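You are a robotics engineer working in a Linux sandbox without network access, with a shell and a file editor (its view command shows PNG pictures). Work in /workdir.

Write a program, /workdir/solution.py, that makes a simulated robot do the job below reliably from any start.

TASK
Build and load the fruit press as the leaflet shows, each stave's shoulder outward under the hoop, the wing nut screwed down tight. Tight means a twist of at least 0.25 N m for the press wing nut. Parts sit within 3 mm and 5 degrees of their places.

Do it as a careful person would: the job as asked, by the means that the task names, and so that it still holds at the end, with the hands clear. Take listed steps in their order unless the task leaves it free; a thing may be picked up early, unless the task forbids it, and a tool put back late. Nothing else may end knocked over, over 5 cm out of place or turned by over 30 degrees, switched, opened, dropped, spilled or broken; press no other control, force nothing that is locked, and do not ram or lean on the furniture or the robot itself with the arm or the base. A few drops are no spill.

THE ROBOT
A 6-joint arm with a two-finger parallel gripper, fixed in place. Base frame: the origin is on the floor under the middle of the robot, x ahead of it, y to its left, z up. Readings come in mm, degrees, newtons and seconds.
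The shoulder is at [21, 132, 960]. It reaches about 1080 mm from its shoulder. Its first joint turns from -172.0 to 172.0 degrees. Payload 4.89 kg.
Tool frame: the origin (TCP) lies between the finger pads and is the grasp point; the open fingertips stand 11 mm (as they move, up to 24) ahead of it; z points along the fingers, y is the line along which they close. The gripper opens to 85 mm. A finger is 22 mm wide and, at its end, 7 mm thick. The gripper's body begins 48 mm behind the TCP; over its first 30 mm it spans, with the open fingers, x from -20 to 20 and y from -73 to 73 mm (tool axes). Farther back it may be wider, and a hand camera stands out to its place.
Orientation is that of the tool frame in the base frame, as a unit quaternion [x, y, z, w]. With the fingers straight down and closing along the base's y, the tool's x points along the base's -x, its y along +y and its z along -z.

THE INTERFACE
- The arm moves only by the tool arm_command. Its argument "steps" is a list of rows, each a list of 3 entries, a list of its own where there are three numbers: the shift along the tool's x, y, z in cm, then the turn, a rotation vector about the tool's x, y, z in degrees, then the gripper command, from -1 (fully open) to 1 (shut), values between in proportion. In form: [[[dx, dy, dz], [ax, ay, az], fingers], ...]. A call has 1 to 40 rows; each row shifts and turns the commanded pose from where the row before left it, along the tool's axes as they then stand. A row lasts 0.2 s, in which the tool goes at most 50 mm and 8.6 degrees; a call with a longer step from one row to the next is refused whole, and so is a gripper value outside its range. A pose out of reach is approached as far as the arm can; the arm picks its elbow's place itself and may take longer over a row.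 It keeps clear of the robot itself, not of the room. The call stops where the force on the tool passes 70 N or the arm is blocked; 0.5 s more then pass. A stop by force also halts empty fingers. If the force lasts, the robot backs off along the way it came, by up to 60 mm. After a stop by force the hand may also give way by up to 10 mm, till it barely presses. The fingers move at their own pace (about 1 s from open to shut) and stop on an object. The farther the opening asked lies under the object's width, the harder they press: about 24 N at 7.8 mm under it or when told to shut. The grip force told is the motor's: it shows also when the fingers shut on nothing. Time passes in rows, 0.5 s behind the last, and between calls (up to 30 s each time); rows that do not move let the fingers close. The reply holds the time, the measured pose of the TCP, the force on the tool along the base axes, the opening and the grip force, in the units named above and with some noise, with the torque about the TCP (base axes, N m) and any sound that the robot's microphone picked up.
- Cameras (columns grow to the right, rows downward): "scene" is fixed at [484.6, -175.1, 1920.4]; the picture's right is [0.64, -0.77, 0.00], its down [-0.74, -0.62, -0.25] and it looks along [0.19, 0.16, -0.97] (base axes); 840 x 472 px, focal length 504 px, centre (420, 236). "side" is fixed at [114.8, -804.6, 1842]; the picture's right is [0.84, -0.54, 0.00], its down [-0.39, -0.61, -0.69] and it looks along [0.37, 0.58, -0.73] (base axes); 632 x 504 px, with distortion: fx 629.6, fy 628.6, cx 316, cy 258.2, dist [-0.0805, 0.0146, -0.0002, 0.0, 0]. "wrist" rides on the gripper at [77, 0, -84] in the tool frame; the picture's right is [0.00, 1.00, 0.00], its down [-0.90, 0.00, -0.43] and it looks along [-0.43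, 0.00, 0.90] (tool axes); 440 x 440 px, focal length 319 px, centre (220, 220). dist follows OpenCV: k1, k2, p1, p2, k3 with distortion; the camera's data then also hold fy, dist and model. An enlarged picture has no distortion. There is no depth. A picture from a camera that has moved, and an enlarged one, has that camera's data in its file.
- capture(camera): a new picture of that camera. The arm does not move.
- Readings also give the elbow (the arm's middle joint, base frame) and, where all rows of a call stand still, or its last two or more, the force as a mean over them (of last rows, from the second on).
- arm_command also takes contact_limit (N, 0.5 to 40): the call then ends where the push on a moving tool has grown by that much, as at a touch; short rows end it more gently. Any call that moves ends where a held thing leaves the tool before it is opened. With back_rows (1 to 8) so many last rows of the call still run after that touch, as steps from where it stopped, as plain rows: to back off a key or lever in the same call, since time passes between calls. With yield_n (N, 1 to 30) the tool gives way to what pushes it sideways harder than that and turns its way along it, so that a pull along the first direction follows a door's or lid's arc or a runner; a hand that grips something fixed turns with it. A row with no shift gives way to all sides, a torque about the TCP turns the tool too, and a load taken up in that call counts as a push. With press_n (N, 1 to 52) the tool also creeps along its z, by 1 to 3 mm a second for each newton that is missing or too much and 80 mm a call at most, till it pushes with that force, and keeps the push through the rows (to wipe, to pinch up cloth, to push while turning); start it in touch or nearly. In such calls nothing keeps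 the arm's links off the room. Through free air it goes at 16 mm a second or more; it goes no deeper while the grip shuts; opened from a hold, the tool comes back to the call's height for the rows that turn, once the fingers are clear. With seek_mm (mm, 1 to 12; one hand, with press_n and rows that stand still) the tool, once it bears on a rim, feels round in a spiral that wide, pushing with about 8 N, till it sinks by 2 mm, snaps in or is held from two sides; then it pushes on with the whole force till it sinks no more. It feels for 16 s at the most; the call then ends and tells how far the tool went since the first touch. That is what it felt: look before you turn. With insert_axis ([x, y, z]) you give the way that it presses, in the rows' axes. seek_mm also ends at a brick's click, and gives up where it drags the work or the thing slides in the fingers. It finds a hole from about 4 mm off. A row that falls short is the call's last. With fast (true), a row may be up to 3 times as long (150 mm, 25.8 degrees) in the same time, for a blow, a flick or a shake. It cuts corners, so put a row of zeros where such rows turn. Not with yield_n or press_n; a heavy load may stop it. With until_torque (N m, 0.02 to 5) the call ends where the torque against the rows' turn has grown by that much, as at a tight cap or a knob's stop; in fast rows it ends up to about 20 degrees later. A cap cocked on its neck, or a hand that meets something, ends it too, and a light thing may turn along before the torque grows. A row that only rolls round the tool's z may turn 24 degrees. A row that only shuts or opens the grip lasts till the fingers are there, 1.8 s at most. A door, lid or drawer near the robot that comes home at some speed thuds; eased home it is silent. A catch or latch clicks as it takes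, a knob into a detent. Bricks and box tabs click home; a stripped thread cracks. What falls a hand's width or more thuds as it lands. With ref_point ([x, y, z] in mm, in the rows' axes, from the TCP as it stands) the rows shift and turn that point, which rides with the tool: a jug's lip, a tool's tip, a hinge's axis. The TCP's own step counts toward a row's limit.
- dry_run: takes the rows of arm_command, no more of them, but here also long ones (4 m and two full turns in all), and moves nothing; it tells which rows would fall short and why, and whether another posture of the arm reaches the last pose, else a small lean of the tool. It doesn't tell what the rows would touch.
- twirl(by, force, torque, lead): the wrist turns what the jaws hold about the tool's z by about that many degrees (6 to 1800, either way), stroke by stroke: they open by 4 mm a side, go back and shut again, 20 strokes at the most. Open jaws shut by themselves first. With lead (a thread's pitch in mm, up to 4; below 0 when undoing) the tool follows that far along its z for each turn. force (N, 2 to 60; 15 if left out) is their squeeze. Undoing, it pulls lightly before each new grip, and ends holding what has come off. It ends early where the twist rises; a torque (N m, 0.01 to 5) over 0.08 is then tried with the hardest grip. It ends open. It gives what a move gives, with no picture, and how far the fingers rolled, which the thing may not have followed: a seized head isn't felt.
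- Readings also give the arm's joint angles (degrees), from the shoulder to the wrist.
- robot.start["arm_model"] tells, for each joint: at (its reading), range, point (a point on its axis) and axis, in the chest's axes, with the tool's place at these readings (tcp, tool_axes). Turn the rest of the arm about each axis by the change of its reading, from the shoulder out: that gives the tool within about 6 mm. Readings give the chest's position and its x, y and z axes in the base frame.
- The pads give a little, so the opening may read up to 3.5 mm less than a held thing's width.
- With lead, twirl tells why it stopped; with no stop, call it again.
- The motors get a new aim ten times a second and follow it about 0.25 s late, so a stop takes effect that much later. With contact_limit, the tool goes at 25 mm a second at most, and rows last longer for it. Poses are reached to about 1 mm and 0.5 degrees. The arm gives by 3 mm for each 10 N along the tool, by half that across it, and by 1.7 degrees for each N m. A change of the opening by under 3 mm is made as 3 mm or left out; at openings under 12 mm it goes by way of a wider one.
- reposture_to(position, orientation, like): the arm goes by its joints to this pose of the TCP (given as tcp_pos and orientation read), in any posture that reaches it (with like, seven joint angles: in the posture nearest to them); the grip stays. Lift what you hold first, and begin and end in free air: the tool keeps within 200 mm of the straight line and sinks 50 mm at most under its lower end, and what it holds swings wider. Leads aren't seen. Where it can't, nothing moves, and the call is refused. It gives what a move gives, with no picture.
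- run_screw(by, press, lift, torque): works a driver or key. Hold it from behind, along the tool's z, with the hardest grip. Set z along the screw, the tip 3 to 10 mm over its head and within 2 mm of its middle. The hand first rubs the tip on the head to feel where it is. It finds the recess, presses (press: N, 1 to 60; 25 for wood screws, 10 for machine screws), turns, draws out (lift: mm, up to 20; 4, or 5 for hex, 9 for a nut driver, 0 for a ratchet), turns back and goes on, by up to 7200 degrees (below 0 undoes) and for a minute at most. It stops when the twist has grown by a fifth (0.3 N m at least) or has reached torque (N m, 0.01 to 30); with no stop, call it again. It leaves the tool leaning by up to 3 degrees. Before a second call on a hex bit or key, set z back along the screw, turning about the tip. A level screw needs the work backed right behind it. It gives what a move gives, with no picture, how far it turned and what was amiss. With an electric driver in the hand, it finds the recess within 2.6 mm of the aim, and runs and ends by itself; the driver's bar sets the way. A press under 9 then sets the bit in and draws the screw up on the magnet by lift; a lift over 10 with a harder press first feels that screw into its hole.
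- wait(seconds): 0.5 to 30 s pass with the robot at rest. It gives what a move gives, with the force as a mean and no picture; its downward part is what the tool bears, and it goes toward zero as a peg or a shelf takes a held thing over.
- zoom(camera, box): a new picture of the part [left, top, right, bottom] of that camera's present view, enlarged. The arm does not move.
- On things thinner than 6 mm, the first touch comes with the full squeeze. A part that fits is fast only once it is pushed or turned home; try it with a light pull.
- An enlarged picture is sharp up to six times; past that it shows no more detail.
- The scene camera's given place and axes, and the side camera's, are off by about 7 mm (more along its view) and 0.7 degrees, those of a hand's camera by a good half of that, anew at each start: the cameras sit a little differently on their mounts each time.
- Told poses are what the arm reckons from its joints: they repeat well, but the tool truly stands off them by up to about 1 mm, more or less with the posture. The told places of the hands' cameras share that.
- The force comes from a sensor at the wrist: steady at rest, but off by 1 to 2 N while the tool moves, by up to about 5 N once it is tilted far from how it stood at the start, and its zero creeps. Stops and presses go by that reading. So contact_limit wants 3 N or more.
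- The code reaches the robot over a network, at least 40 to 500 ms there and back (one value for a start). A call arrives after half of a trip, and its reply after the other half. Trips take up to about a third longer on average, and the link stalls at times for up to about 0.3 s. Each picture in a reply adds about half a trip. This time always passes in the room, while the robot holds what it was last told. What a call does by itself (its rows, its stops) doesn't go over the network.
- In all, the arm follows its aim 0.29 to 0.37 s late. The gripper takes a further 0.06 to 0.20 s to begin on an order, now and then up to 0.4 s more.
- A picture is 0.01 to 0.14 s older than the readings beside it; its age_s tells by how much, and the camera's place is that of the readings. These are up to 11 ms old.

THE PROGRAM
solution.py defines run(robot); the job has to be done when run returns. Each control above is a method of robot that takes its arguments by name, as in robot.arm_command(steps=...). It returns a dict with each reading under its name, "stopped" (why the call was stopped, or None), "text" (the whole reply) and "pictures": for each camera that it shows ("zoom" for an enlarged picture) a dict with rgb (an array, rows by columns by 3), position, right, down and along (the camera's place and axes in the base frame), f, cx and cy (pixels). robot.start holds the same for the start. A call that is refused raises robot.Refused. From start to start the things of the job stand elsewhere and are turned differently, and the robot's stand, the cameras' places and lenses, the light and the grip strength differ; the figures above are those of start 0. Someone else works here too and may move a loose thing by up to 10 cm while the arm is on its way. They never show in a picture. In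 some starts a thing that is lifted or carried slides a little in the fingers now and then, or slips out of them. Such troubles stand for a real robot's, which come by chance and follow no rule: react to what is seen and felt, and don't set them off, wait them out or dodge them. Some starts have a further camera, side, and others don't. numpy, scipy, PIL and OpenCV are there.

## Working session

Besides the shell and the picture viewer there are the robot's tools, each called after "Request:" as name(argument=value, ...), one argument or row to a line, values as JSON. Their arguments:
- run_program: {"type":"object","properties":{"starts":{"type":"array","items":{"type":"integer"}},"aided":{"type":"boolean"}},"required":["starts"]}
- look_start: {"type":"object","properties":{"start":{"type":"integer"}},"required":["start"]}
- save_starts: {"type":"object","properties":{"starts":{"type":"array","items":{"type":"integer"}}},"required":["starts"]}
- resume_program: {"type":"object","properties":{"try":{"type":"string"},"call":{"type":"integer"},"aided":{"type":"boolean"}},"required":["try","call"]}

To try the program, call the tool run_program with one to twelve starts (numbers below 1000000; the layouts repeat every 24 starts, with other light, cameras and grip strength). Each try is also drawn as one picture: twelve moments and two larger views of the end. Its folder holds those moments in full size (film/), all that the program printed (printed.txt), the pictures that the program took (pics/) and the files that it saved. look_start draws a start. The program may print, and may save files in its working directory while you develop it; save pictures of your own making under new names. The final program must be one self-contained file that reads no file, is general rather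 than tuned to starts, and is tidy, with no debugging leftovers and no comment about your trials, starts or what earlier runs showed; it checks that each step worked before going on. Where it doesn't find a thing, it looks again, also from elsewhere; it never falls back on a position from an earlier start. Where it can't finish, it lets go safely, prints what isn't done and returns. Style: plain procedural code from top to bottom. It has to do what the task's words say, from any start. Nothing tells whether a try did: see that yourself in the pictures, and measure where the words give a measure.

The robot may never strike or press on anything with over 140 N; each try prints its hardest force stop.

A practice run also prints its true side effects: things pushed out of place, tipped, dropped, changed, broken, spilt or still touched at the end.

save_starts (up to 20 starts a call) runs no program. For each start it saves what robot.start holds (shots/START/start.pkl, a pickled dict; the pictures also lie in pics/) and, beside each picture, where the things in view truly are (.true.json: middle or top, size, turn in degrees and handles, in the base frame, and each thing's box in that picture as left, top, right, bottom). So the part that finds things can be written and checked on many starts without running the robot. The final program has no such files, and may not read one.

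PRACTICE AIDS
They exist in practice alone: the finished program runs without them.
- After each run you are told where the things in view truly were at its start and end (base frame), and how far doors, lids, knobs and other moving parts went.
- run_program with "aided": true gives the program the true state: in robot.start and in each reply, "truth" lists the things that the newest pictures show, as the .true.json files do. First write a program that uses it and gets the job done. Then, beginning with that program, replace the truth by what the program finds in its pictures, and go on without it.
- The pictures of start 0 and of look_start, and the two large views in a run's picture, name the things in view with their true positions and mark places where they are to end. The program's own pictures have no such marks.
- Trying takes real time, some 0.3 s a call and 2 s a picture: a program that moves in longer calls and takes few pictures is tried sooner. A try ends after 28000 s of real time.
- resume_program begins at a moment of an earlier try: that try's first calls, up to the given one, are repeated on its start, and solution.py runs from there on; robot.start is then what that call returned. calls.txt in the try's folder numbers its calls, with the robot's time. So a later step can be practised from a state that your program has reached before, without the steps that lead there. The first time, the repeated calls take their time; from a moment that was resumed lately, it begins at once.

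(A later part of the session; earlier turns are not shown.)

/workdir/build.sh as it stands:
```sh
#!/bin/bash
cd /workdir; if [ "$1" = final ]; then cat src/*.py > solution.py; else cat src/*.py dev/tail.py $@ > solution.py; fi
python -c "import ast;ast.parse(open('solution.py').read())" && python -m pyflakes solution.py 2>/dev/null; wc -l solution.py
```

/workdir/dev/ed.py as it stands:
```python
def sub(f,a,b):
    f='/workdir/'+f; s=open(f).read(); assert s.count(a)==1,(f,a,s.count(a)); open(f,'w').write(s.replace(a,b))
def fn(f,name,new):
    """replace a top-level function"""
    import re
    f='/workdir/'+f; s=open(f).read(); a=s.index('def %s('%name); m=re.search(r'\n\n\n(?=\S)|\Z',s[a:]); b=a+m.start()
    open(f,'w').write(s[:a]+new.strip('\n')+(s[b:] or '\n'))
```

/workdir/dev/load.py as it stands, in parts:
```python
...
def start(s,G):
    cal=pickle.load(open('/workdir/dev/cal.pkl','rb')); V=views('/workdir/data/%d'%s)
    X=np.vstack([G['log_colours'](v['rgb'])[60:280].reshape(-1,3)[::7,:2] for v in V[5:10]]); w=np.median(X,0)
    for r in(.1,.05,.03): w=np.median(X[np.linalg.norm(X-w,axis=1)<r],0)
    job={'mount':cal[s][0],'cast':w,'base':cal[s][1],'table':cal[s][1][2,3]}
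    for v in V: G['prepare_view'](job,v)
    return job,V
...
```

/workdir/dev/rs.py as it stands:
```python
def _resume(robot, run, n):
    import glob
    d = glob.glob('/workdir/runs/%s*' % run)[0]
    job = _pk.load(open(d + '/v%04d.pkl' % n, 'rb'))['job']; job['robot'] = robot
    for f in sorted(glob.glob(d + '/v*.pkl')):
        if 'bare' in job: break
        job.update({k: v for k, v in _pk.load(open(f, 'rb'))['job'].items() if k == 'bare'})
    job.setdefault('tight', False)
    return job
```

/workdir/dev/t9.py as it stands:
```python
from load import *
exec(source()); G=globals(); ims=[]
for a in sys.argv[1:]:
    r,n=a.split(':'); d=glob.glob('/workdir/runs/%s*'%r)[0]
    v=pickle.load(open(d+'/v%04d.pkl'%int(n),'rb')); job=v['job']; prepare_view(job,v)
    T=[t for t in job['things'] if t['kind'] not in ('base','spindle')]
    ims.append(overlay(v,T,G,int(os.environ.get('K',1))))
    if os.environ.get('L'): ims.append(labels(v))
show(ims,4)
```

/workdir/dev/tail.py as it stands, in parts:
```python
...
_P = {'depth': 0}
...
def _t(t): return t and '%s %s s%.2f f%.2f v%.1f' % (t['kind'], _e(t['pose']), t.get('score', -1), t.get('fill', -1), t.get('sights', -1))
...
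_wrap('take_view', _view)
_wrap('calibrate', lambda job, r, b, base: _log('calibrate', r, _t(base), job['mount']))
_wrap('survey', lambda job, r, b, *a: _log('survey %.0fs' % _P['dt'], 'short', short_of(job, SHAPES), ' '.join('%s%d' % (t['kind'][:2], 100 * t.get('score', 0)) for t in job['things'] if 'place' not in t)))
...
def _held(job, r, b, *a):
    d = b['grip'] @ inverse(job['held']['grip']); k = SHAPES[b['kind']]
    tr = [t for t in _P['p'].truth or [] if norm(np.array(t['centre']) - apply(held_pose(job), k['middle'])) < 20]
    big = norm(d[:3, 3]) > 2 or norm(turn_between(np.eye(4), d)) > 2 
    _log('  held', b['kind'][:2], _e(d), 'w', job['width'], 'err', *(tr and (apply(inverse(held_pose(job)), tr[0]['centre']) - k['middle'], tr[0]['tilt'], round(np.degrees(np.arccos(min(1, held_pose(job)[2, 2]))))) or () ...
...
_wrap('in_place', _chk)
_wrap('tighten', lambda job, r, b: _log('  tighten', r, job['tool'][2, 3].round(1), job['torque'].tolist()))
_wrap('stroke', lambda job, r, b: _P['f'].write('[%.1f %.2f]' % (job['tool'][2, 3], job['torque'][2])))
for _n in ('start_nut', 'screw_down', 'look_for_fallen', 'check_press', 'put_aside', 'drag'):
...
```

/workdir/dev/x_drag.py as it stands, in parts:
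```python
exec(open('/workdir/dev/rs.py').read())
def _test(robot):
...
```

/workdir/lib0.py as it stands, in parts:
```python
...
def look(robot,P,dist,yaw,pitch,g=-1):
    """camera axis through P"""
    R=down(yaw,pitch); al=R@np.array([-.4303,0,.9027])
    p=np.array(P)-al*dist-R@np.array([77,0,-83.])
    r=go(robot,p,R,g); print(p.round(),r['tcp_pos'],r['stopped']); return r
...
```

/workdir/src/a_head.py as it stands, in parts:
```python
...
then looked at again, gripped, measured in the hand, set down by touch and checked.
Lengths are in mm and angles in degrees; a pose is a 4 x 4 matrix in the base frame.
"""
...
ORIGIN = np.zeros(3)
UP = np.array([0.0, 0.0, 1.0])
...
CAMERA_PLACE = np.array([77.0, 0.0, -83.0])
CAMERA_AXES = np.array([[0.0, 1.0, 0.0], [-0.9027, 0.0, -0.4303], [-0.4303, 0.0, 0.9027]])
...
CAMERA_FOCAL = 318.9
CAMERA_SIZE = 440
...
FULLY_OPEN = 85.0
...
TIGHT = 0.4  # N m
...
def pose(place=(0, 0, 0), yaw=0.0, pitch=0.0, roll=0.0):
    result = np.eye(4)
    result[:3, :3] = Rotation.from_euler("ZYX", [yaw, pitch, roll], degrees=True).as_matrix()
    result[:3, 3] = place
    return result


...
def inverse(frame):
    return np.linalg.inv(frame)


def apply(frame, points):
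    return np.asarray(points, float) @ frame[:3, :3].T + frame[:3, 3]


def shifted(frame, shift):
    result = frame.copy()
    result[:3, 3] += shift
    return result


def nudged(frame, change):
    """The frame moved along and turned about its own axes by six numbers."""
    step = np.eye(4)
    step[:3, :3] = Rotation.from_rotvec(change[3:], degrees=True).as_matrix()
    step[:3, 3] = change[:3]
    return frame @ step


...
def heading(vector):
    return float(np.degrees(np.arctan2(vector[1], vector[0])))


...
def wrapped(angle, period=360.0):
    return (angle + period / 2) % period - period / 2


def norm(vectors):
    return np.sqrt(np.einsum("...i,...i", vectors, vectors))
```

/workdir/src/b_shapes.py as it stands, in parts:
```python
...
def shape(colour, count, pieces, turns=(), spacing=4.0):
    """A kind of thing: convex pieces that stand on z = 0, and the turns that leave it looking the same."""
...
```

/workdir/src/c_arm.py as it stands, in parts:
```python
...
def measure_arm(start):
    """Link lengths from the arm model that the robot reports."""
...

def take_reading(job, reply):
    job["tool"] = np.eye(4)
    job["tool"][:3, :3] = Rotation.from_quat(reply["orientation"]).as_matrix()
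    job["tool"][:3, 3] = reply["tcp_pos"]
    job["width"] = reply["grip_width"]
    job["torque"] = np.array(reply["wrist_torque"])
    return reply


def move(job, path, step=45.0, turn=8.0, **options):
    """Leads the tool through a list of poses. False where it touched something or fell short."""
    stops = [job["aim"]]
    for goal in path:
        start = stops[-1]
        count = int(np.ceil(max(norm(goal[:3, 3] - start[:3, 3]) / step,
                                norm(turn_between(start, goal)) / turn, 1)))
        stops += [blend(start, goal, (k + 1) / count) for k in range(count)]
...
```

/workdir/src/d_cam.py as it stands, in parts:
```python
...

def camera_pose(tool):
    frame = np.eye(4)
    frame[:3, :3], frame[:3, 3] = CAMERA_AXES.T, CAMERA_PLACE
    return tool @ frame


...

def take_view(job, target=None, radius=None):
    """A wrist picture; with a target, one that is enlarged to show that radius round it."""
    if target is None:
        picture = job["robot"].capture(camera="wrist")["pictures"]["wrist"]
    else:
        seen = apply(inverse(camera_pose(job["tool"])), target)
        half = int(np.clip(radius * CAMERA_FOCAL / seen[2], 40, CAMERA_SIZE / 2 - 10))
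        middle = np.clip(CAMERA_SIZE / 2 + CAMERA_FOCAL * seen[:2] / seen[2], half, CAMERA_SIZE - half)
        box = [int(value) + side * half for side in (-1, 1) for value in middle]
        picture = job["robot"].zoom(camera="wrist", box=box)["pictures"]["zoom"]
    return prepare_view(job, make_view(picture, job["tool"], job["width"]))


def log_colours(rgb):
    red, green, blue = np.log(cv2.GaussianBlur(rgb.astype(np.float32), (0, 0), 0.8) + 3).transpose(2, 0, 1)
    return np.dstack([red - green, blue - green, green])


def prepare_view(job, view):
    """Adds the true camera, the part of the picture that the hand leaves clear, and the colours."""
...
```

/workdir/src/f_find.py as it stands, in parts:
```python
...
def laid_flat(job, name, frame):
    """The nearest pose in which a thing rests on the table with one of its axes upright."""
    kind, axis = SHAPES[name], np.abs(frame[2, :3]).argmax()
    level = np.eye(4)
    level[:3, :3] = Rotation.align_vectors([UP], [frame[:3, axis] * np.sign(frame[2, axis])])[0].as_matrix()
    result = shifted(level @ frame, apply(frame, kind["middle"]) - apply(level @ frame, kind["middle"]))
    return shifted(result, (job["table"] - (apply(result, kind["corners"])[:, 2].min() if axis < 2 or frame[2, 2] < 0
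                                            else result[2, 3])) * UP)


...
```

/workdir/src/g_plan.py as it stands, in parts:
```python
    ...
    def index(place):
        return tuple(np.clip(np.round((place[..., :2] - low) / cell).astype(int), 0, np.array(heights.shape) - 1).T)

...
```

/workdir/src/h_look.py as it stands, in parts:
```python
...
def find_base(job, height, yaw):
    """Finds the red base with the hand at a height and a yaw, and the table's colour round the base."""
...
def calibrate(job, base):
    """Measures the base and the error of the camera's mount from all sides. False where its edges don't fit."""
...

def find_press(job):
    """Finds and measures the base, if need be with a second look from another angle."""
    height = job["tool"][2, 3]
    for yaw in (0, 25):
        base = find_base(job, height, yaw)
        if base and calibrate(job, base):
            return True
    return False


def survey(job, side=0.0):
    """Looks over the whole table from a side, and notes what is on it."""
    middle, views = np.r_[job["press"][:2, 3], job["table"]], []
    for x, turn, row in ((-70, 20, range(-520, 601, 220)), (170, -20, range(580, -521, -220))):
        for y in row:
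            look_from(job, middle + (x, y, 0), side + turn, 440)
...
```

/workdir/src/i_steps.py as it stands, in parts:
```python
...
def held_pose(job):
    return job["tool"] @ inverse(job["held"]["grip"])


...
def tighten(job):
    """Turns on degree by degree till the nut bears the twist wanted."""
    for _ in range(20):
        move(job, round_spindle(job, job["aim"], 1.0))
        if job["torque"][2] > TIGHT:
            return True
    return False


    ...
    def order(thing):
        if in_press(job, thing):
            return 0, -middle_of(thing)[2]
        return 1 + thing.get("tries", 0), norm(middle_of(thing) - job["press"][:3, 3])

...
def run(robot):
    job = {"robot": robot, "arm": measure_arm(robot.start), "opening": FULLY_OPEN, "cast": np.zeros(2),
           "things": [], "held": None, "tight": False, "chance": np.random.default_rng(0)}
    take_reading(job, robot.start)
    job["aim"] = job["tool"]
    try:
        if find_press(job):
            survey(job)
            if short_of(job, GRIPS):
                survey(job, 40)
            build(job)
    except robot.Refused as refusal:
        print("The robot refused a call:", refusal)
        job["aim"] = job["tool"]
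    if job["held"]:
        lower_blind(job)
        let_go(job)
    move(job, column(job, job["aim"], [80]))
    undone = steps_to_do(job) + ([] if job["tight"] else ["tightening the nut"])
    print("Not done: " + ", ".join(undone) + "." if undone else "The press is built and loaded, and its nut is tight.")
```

```bash
cd /workdir && cat > /tmp/e5.py <<'E'
import sys,re; sys.path.insert(0,'dev')
from ed import *
fn('src/c_arm.py','take_reading','''
def take_reading(job, reply):
    job["tool"] = job["frame"] @ pose_from(Rotation.from_quat(reply["orientation"]), reply["tcp_pos"])
    job["width"] = reply["grip_width"]
    job["twist"] = reply["wrist_torque"][2]
    return reply


def turn_frame(job, angle):
    """Turns the frame that the program works in about the robot's middle."""
    turn = pose(yaw=-angle)
    for name in ("frame", "tool", "aim"):
        job[name] = turn @ job[name]
    job["arm"]["axis"] = apply(turn, job["arm"]["axis"])
    return turn
''')
fn('src/a_head.py','pose','''
def pose_from(rotation, place=ORIGIN):
    result = np.eye(4)
    result[:3, :3], result[:3, 3] = rotation.as_matrix(), place
    return result


def pose(place=ORIGIN, yaw=0.0, pitch=0.0, roll=0.0):
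    return pose_from(Rotation.from_euler("ZYX", [yaw, pitch, roll], degrees=True), place)
''')
fn('src/a_head.py','nudged','''
def nudged(frame, change):
    """The frame moved along and turned about its own axes by six numbers."""
    return frame @ pose_from(Rotation.from_rotvec(change[3:], degrees=True), change[:3])
''')
sub('src/a_head.py','a pose is a 4 x 4 matrix in the base frame.','a pose is a 4 x 4 matrix in the robot\'s base frame,\nturned so that x points at the table.')
s=open('src/d_cam.py').read()
a=s.index('def camera_pose'); b=s.index('def log_colours')
s=s[:a]+'''def take_view(job, target=None, radius=None):
    """A wrist picture; with a target, one that is enlarged to show that radius round it."""
    if target is None:
        picture = job["robot"].capture(camera="wrist")["pictures"]["wrist"]
    else:
        seen = CAMERA_AXES @ (apply(inverse(job["tool"]), target) - CAMERA_PLACE)
        half = int(np.clip(radius * CAMERA_FOCAL / seen[2], 40, CAMERA_SIZE / 2 - 10))
        middle = np.clip(CAMERA_SIZE / 2 + CAMERA_FOCAL * seen[:2] / seen[2], half, CAMERA_SIZE - half)
        box = [int(value) + side * half for side in (-1, 1) for value in middle]
        picture = job["robot"].zoom(camera="wrist", box=box)["pictures"]["zoom"]
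    axes = np.transpose([picture["right"], picture["down"], picture["along"]])
    view = {"told": job["frame"] @ pose_from(Rotation.from_matrix(axes), picture["position"]),
            "f": picture["f"], "centre": np.array([picture["cx"], picture["cy"]]) - 0.5,
            "rgb": picture["rgb"], "tool": job["tool"], "width": job["width"]}
    return prepare_view(job, view)


'''+s[b:]
open('src/d_cam.py','w').write(s)
sub('src/f_find.py','''        result = np.eye(4)
        result[:3, :3], result[:3, 3] = turns[order[0]].as_matrix(), places[order[0]]
''','''        result = pose_from(turns[order[0]], places[order[0]])
''')
sub('src/f_find.py','''    level = np.eye(4)
    level[:3, :3] = Rotation.align_vectors([UP], [frame[:3, axis] * np.sign(frame[2, axis])])[0].as_matrix()
    result = shifted(level @ frame, apply(frame, kind["middle"]) - apply(level @ frame, kind["middle"]))
    return shifted(result, (job["table"] - (apply(result, kind["corners"])[:, 2].min() if axis < 2 or frame[2, 2] < 0
                                            else result[2, 3])) * UP)
''','''    level = pose_from(Rotation.align_vectors([UP], [frame[:3, axis] * np.sign(frame[2, axis])])[0]) @ frame
    level = shifted(level, apply(frame, kind["middle"]) - apply(level, kind["middle"]))
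    foot = level[2, 3] if level[2, 2] > 0.99 else apply(level, kind["corners"])[:, 2].min()
    return shifted(level, (job["table"] - foot) * UP)
''')
fn('src/h_look.py','find_press','''
def find_press(job):
    """Finds the base where the scene camera looks, faces it and measures it; if need be with a second look."""
    scene, height = job["robot"].start["pictures"]["scene"], job["tool"][2, 3]
    eye, along = np.array(scene["position"]), np.array(scene["along"])
    turn_frame(job, heading(eye + along * (height - 400 - eye[2]) / along[2]))
    for yaw in (0, 25):
        base = find_base(job, height, yaw)
        if base:
            skew = wrapped(heading(base["pose"][:3, 0]), 120)
            base["pose"] = turn_frame(job, skew if abs(skew) < 25 else 0) @ base["pose"]
            if calibrate(job, base):
                return True
    return False
''')
sub('src/i_steps.py','job["torque"][2] > TIGHT','job["twist"] > TIGHT')
sub('src/i_steps.py','''    job = {"robot": robot, "arm": measure_arm(robot.start), "opening": FULLY_OPEN, "cast": np.zeros(2),
           "things": [], "held": None, "tight": False, "chance": np.random.default_rng(0)}''','''    job = {"robot": robot, "arm": measure_arm(robot.start), "frame": np.eye(4), "opening": FULLY_OPEN,
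           "cast": np.zeros(2), "things": [], "held": None, "tight": False, "chance": np.random.default_rng(0)}''')
sub('dev/tail.py',"job['torque'].tolist()","job['twist']")
sub('dev/tail.py',"job['torque'][2]","job['twist']")
sub('dev/tail.py',"_t(base), job['mount']))","_t(base), job['mount'], 'frame', round(heading(job['frame'][:3, 0]), 1)))")
sub('dev/tail.py',"""    tr = [t for t in _P['p'].truth or [] if norm(np.array(t['centre']) - apply(held_pose(job), k['middle'])) < 20]""","""    tr = [dict(t, centre=apply(job['frame'], t['centre'])) for t in _P['p'].truth or []]
    tr = [t for t in tr if norm(t['centre'] - apply(held_pose(job), k['middle'])) < 20]""")
sub('dev/rs.py',"job.setdefault('tight', False)","job.setdefault('tight', False); job.setdefault('frame', np.eye(4))")
E
python /tmp/e5.py; ./build.sh; awk 'length>120{print FILENAME": "FNR": "length}' src/*.py; grep -n "camera_pose\|make_view" src/*.py; for r in 12 13 15; do ./lg 031_start$r 'CHECK|calib|END' 120 | awk '{printf "%s | ", $0} END{print ""}' | sed 's/CHECK True //g; s/#[0-9]* //g' | cut -c1-1500; done
```

```text
1875 solution.py
calibrate True base [709.8 -150. 740.6][-0.1 -0. 0.] s0.69 [-0.5 -0.3 2. -0. -0.4 -0.1] | pulp bundle [-0.1 1.2 0.4][0.2 1.3 0.5] s0.88 | pulp bundle [0.2 -1.6 1.][-0.5 -0.6 -0.2] s0.86 | board [0.9 0.8 -0.4][-0. 0.6 0.7] s0.73 | board [-0.7 -0.7 -0.4][-0.2 0.5 -0.] s0.78 | stave [-0.5 -0.2 1.][1.8 0.4 0.] s0.81 | stave [-0.4 0.4 1.1][-2.3 0.4 0.4] s0.81 | stave [-0.9 1.1 0.6][-1.4 0.8 0.9] s0.81 | stave [-1. 0.7 1.4][2.1 0.7 0.3] s0.81 | stave [-0.2 -0.5 1.4][-0.6 -0.3 -0.3] s0.76 | stave [1. -0.5 1.7][-0.4 -0.4 -0.6] s0.70 | stave [-1.2 0.1 1.1][-0.2 0.9 0.4] s0.82 | stave [0.3 -0.1 1.3][0.1 -0.4 0.1] s0.74 | stave [-0.9 -0.1 0.7][2. 0.9 0.1] s0.83 | stave [-0.6 -0.1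 1.5][-2.1 0.4 0.3] s0.87 | hoop [-0.5 0.1 -0.1][-0.1 -0.7 2.2] s0.41 | block [0.9 1.6 1.1][-0.3 0.2 0.6] s0.73 | block [-0.1 -0.4 -0.5][0.3 0.4 1.3] s0.68 | block [-0.1 -0.7 -0.9][0.2 0.1 -1.7] s0.79 | block [-0.4 0.3 -0.9][-0.4 -0. 0.4] s0.77 | END cpu 118 | 
calibrate True base [660.5 -100.4 740.7][-0. -0. 0.] s0.64 [1.8 2.8 11.5 -0.3 -0.3 0.1] | pulp bundle [-0.8 -0.2 0.1][0.8 0.4 0.3] s0.92 | pulp bundle [0.4 -0.8 0.4][-0.4 -0.3 -0.4] s0.86 | board [0.4 0.6 -0.8][-0.3 -0.4 -0.1] s0.86 | board [-0.4 -0.5 -1.1][-0.6 0.5 0.3] s0.76 | stave [-0.8 -0. 1.2][-1.9 0.4 0.1] s0.84 | stave [-0.4 0.1 1.4][1.1 0. -0.4] s0.78 | stave [-0.3 -0.3 1.2][1.1 0.1 -0.] s0.86 | stave [1. -0.3 1.3][-0.2 -1. -0.] s0.81 | stave [-0. 0.6 1.3][-0.6 -0.2 0.7] s0.76 | stave [0.3 0.7 1.4][0. -0.3 0.8] s0.79 | stave [-0.8 0.7 0.8][-0.1 0.5 0.3] s0.83 | stave [-0.2 0.2 1.2][1.6 0.4 -0.1] s0.88 | stave [0.5 0.4 0.9][0.2 -0.6 0.1] s0.76 | stave [-0.6 0.3 1.][-1.2 0.1 0.4] s0.88 | hoop [0.1 -0.5 -0.1][0.3 0.6 -2.5] s0.43 | block [0. 0.4 -0.8][0.3 -0.1 -0.5] s0.75 | block [0.6 0.3 -1.1][-0.1 -0. 1.] s0.89 | block [0.3 0.4 -1.1][-0.1 0. 1.3] s0.86 | block [0.5 -0.3 -1.3][-0.3 0.1 0.5] s0.86 | END cpu 134 | 
calibrate True base [809.9 -50.3 739.8][-0.1 -0. -0.] s0.62 [-3. -0.8 5.5 -0. -0. -0.] | pulp bundle [-0.2 0.5 -0.9][0.3 0.2 0.3] s0.91 | pulp bundle [1.5 -0.4 -0.1][0.3 -0.6 0.3] s0.92 | board [0.5 -0.9 -1.7][-0.6 -0.2 0.] s0.87 | board [-0.9 -0.7 -1.8][0.4 0.5 0.3] s0.85 | stave [0. 0.2 1.1][-0.5 -0.3 0.5] s0.79 | stave [-0.7 0.4 0.7][-0.9 0.9 0.5] s0.90 | stave [-0.5 -0.2 0.7][1.1 0.3 0.1] s0.84 | stave [-1.5 -0. 0.5][0.4 0.6 0.5] s0.89 | stave [-0.1 0.5 0.7][-1.3 0.3 0.1] s0.77 | stave [-1.3 0.2 0.5][0. 1. 0.2] s0.83 | stave [-0.9 0.5 1.1][-1.1 0.3 0.8] s0.86 | stave [0.5 -2.3 1.2][-0.2 -0.2 -1.9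] s0.76 | stave [-1. -0.5 0.7][0.9 0.3 -0.3] s0.85 | stave [-1.4 0.1 0.7][-1.1 1. -0.2] s0.86 | hoop [0.1 0.3 -0.8][0. 0. -2.2] s0.40 | block [-0. -0.1 -1.3][-0.2 0.2 0.9] s0.84 | block [-0.1 -0. -1.4][-0.1 0.2 0.6] s0.70 | block [0.3 -0.9 -2.][-0.1 -0.3 -0.7] s0.88 | block [0.4 0.2 -2.][-0.2 -0.2 0.7] s0.90 | END cpu 132 | 
```

View /workdir/runs/031_start13/film.png

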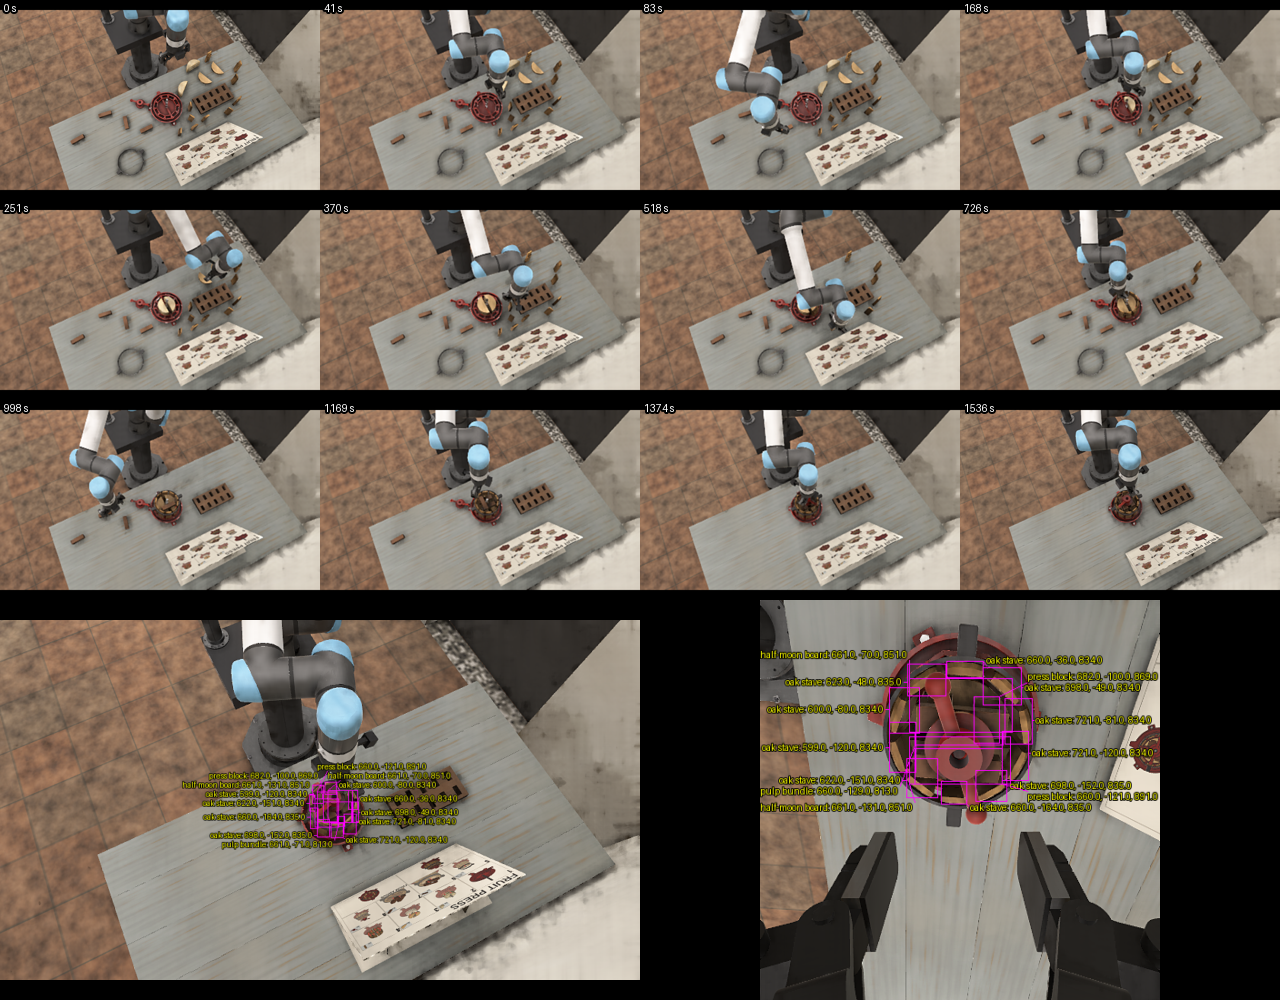

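```bash
cd /workdir && ./lg 031_start13 'hoop|ho ' 150; ./lg 031_start15 'hoop|ho ' 150; ls runs/031_start13/v03[0-2]*.pkl | xargs -n1 basename | tr '\n' ' '
```

```text
#306 TAKE True hoop [843.9 -419.5 740.7][-75.2 -0. 0.] s0.58 grip [-85. 0. 25.9][0. 0. 180.] w16 o38 c4.7 -> 0 w 16.0
#309 held ho [-0. -0. 0.][0. 0. 0.] w 16.0 err 
#317 CHECK True hoop [0.1 -0.5 -0.1][0.3 0.6 -2.5] s0.43
#317 STEP the hoop True
#349 TAKE True hoop [886.2 -387.5 739.8][-86.1 0. 0.] s0.58 grip [-85. -0. 26.][-0. 0. 180.] w16 o38 c4.6 -> 0 w 15.9
#352 held ho [0. -0. 0.][-0. 0. -0.] w 15.9 err 
#360 CHECK True hoop [0.1 0.3 -0.8][0. 0. -2.2] s0.40
#360 STEP the hoop True
v0301.pkl v0303.pkl v0309.pkl v0315.pkl v0317.pkl v0319.pkl v0321.pkl v0323.pkl v0329.pkl 
```

```bash
cd /workdir/dev && K=2 python t9.py 031_start13:315 031_start13:317 031_start15:358 031_start15:360 && python - <<'E'
import cv2,numpy as np
im=cv2.imread('/workdir/m0.png'); w=im.shape[1]//2
cv2.imwrite('/workdir/m0.png',np.vstack([im[:,:w],im[:,w:2*w]]))
E
```

```text
(no output)
```

View /workdir/m0.png

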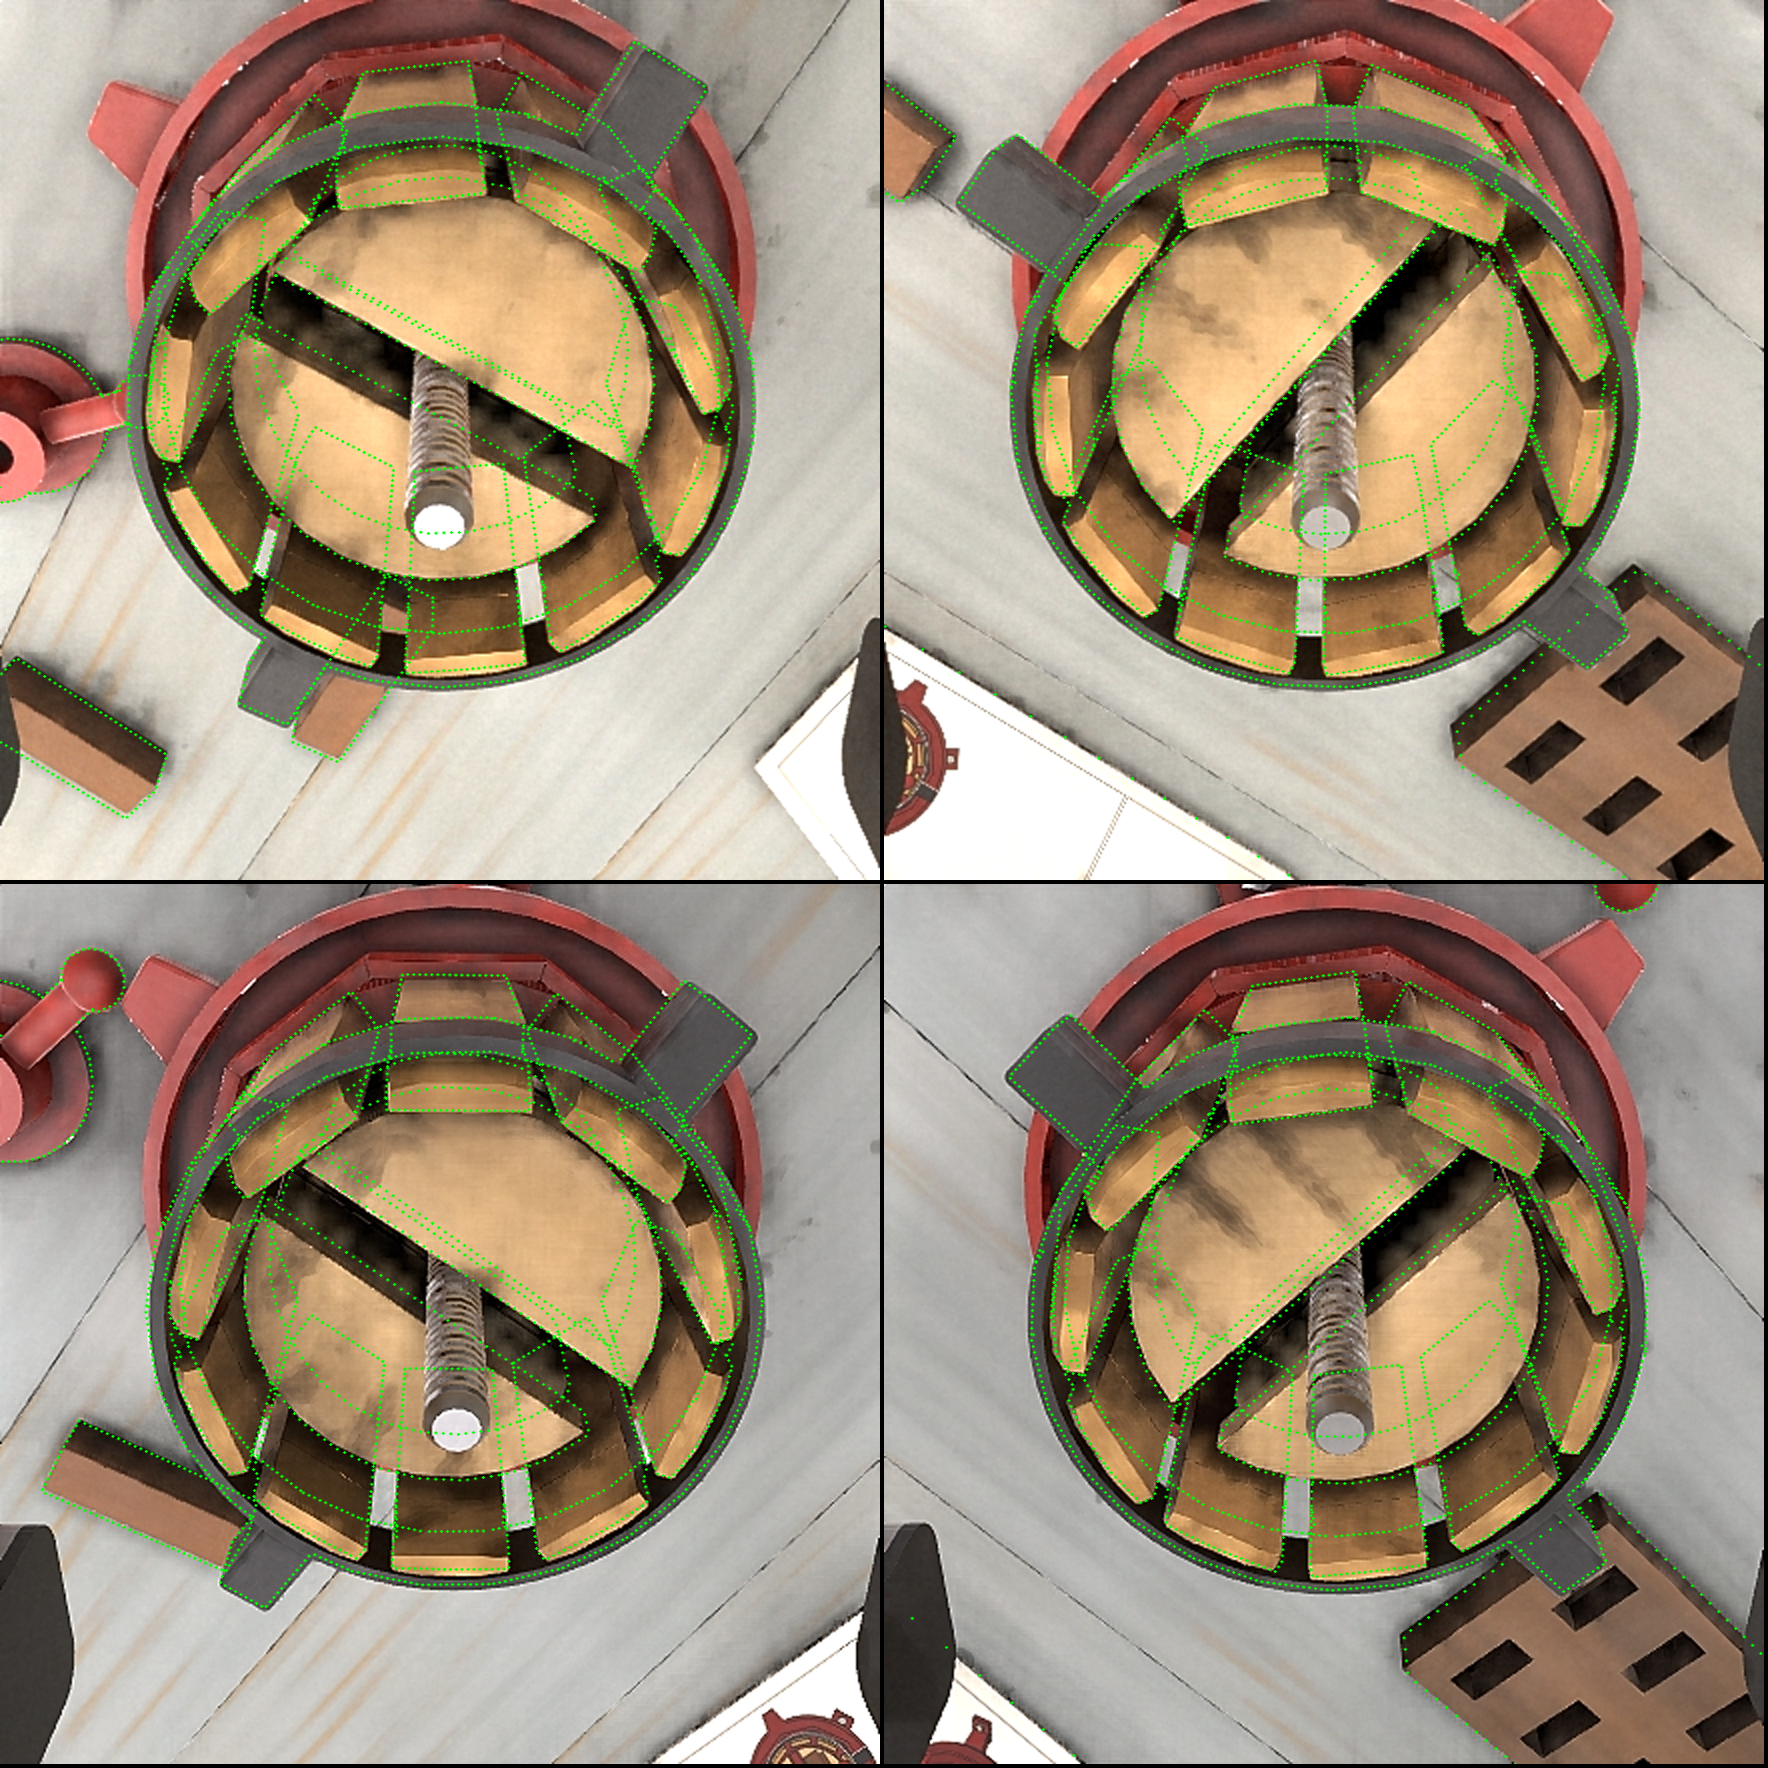

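```bash
cd /workdir && ls && wc -l src/*.py solution.py && cat build.sh && cat dev/tail.py
```

```text
build.sh
dev
lf
lg
lib0.py
m0.png
m1.png
mont.py
pics
runs
shots
solution.py
src
start0
   142 src/a_head.py
   120 src/b_shapes.py
   124 src/c_arm.py
    76 src/d_cam.py
   131 src/e_fit.py
   281 src/f_find.py
   358 src/g_plan.py
   103 src/h_look.py
   467 src/i_steps.py
  1875 solution.py
  3677 total
#!/bin/bash
cd /workdir; if [ "$1" = final ]; then cat src/*.py > solution.py; else cat src/*.py dev/tail.py $@ > solution.py; fi
python -c "import ast;ast.parse(open('solution.py').read())" && python -m pyflakes solution.py 2>/dev/null; wc -l solution.py


# ======================= development wrapper =======================
import pickle as _pk, time as _time, copy as _copy
np.set_printoptions(suppress=True, precision=1, linewidth=200)
_P = {'depth': 0}
class _Proxy:
    def __init__(s, robot): s._r = robot; s.start = robot.start; s.Refused = robot.Refused; s.n = 0; s.t = 0; s.truth = robot.start.get('truth'); s.log = open('calls.log', 'w')
    def __getattr__(s, name):
        def call(**kw):
            r = getattr(s._r, name)(**kw); s.n += 1; s.t = r.get('time_s') or s.t
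            if 'truth' in r: s.truth = r['truth']
            known = ('text','truth','pictures','stopped','chest axes','chest position','elbow','joint angles','orientation','time_s','tcp_pos','ft_force','wrist_torque','grip_width','finger_force',"joints allow a turn about the tool's z of",'taken')
            a = {k: (len(v) if k == 'steps' else v) for k, v in kw.items()}
            st = (r.get('stopped') or '').replace('the force on the tool changed by as much as was asked', 'TOUCH').replace("; the commanded pose now lies on the row's line, as far along as the tool got", '')
            ex = {k: v for k, v in r.items() if k not in known and k != 'mean force' and 'times; it has' not in k and not k.startswith('stopped in')} or ''
            s.log.write('#%d %s %s t%s p%s F%s T%s w%s/%s %s %s\n' % (s.n, name[:4], a, r.get('time_s'), r.get('tcp_pos'), r.get('ft_force'), r.get('wrist_torque'), r.get('grip_width'), r.get('finger_force'), st, ex)); s.log.flush()
            if ex or (st and 'TOUCH' not in st and 'torque grew' not in st): _log('!!', st, ex, r.get('tcp_pos'), 'w', r.get('grip_width'))
            return r
        return call
def _log(*a):
    if 'p' in _P: _P['f'].write('#%d t%d ' % (_P['p'].n, _P['p'].t) + ' '.join(str(x) for x in a) + '\n'); _P['f'].flush()
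def _e(T): return '%s%s' % (T[:3, 3], Rotation.from_matrix(T[:3, :3]).as_euler('ZYX', degrees=True))
def _t(t): return t and '%s %s s%.2f f%.2f v%.1f' % (t['kind'], _e(t['pose']), t.get('score', -1), t.get('fill', -1), t.get('sights', -1))
def _state(job): return _copy.deepcopy({k: v for k, v in job.items() if k != 'robot'})
def _wrap(name, after):
    f = globals().get(name)
    if not f: return
    def g(job, *a, **k):
        before = _copy.deepcopy(job['held']) if isinstance(job, dict) and 'held' in job else None
        n = len(job.get('things', [])); t0 = _time.process_time()
        r = f(job, *a, **k); _P['dt'] = _time.process_time() - t0; after(job, r, before, *a); return r
    globals()[name] = g
def _view(job, v, b, *a):
    p = _P['p']; v['n'] = p.n
    _pk.dump({**{k: v[k] for k in ('told','camera','f','rgb','tool','width','centre','n')}, 'truth': p.truth, 'job': {k: x for k, x in _state(job).items() if k != 'bare' or 'bare' not in _P}}, open('v%04d.pkl' % p.n, 'wb'))
    if 'bare' in job: _P['bare'] = 1
_wrap('take_view', _view)
_wrap('calibrate', lambda job, r, b, base: _log('calibrate', r, _t(base), job['mount'], 'frame', round(heading(job['frame'][:3, 0]), 1)))
_wrap('survey', lambda job, r, b, *a: _log('survey %.0fs' % _P['dt'], 'short', short_of(job, SHAPES), ' '.join('%s%d' % (t['kind'][:2], 100 * t.get('score', 0)) for t in job['things'] if 'place' not in t)))
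_wrap('inspect', lambda job, r, b, place, *a: _log('inspect %.0fs' % _P['dt'], place[:2].round(), [v['n'] for v in r], ' '.join('%s%d' % (t['kind'][:2], 100 * t.get('score', 0)) for t in sorted(job['things'], key=lambda t: norm(middle_of(t) - place)) if is_loose(t) and norm(middle_of(t) - place) < 170), 'short', short_of(job, SHAPES)))
def _plan(p): return 'grip %s w%.0f o%.0f c%.1f -> %s' % (_e(p['grip']), p['width'], p['opening'], p['total'], p['goal'].get('place', (0, _e(p['goal']['pose'])))[1])
_wrap('take', lambda job, r, b, t, p: _log('TAKE', r, _t(t), _plan(p), 'w', job['width']))
def _held(job, r, b, *a):
    d = b['grip'] @ inverse(job['held']['grip']); k = SHAPES[b['kind']]
    tr = [dict(t, centre=apply(job['frame'], t['centre'])) for t in _P['p'].truth or []]
    tr = [t for t in tr if norm(t['centre'] - apply(held_pose(job), k['middle'])) < 20]
    big = norm(d[:3, 3]) > 2 or norm(turn_between(np.eye(4), d)) > 2 
    _log('  held', b['kind'][:2], _e(d), 'w', job['width'], 'err', *(tr and (apply(inverse(held_pose(job)), tr[0]['centre']) - k['middle'], tr[0]['tilt'], round(np.degrees(np.arccos(min(1, held_pose(job)[2, 2]))))) or ()), 'SLID' if big else '')
_wrap('measure_held', _held)
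_wrap('lower', lambda job, r, b, goal, *a: _log('  lower', r, job['held'] and (inverse(goal) @ held_pose(job))[:3, 3]))
_wrap('carry', lambda job, r, b, *a: _log('  carry', r, '%.1fs' % _P['dt'], job['tool'][:3, 3].round()))
_wrap('make_way', lambda job, r, b, *a: _log('make_way %.0fs' % _P['dt'], _t(r[0]), bool(r[1])))
_wrap('work_on', lambda job, r, b, step, t: step not in steps_to_do(job) and (_log('STEP', step, True), _pk.dump(_state(job), open('state_%04d.pkl' % _P['p'].n, 'wb'))))
_bf = best_fit
def best_fit(*a):
    r = _bf(*a); _P['fits'] = (_P.get('fits', []) + [r])[-2:]; return r
def _chk(job, r, b, t, v):
    f = max([x for x in _P['fits'] if x['kind'] == t['kind']], key=score_of); _P['fits'] = []
    _log('  CHECK', 'place' in t, _t(dict(f, pose=inverse(t['goal']) @ f['pose'])))
_pv = press_views
def press_views(*a):
    _P['fits'] = []; return _pv(*a)
_wrap('in_place', _chk)
_wrap('tighten', lambda job, r, b: _log('  tighten', r, job['tool'][2, 3].round(1), job['twist']))
_wrap('stroke', lambda job, r, b: _P['f'].write('[%.1f %.2f]' % (job['tool'][2, 3], job['twist'])))
for _n in ('start_nut', 'screw_down', 'look_for_fallen', 'check_press', 'put_aside', 'drag'):
    _wrap(_n, lambda job, r, b, *a, _n=_n: _log(' ', _n, r if not isinstance(r, dict) else _t(r), *[_t(x) for x in a if isinstance(x, dict) and 'kind' in x and 'pose' in x]))
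_run = run
def run(robot):
    _P['f'] = open('log.txt', 'w'); _P['p'] = _Proxy(robot)
    try: (globals().get('_test') or _run)(_P['p'])
    finally: _log('END cpu %.0f' % _time.process_time())
```

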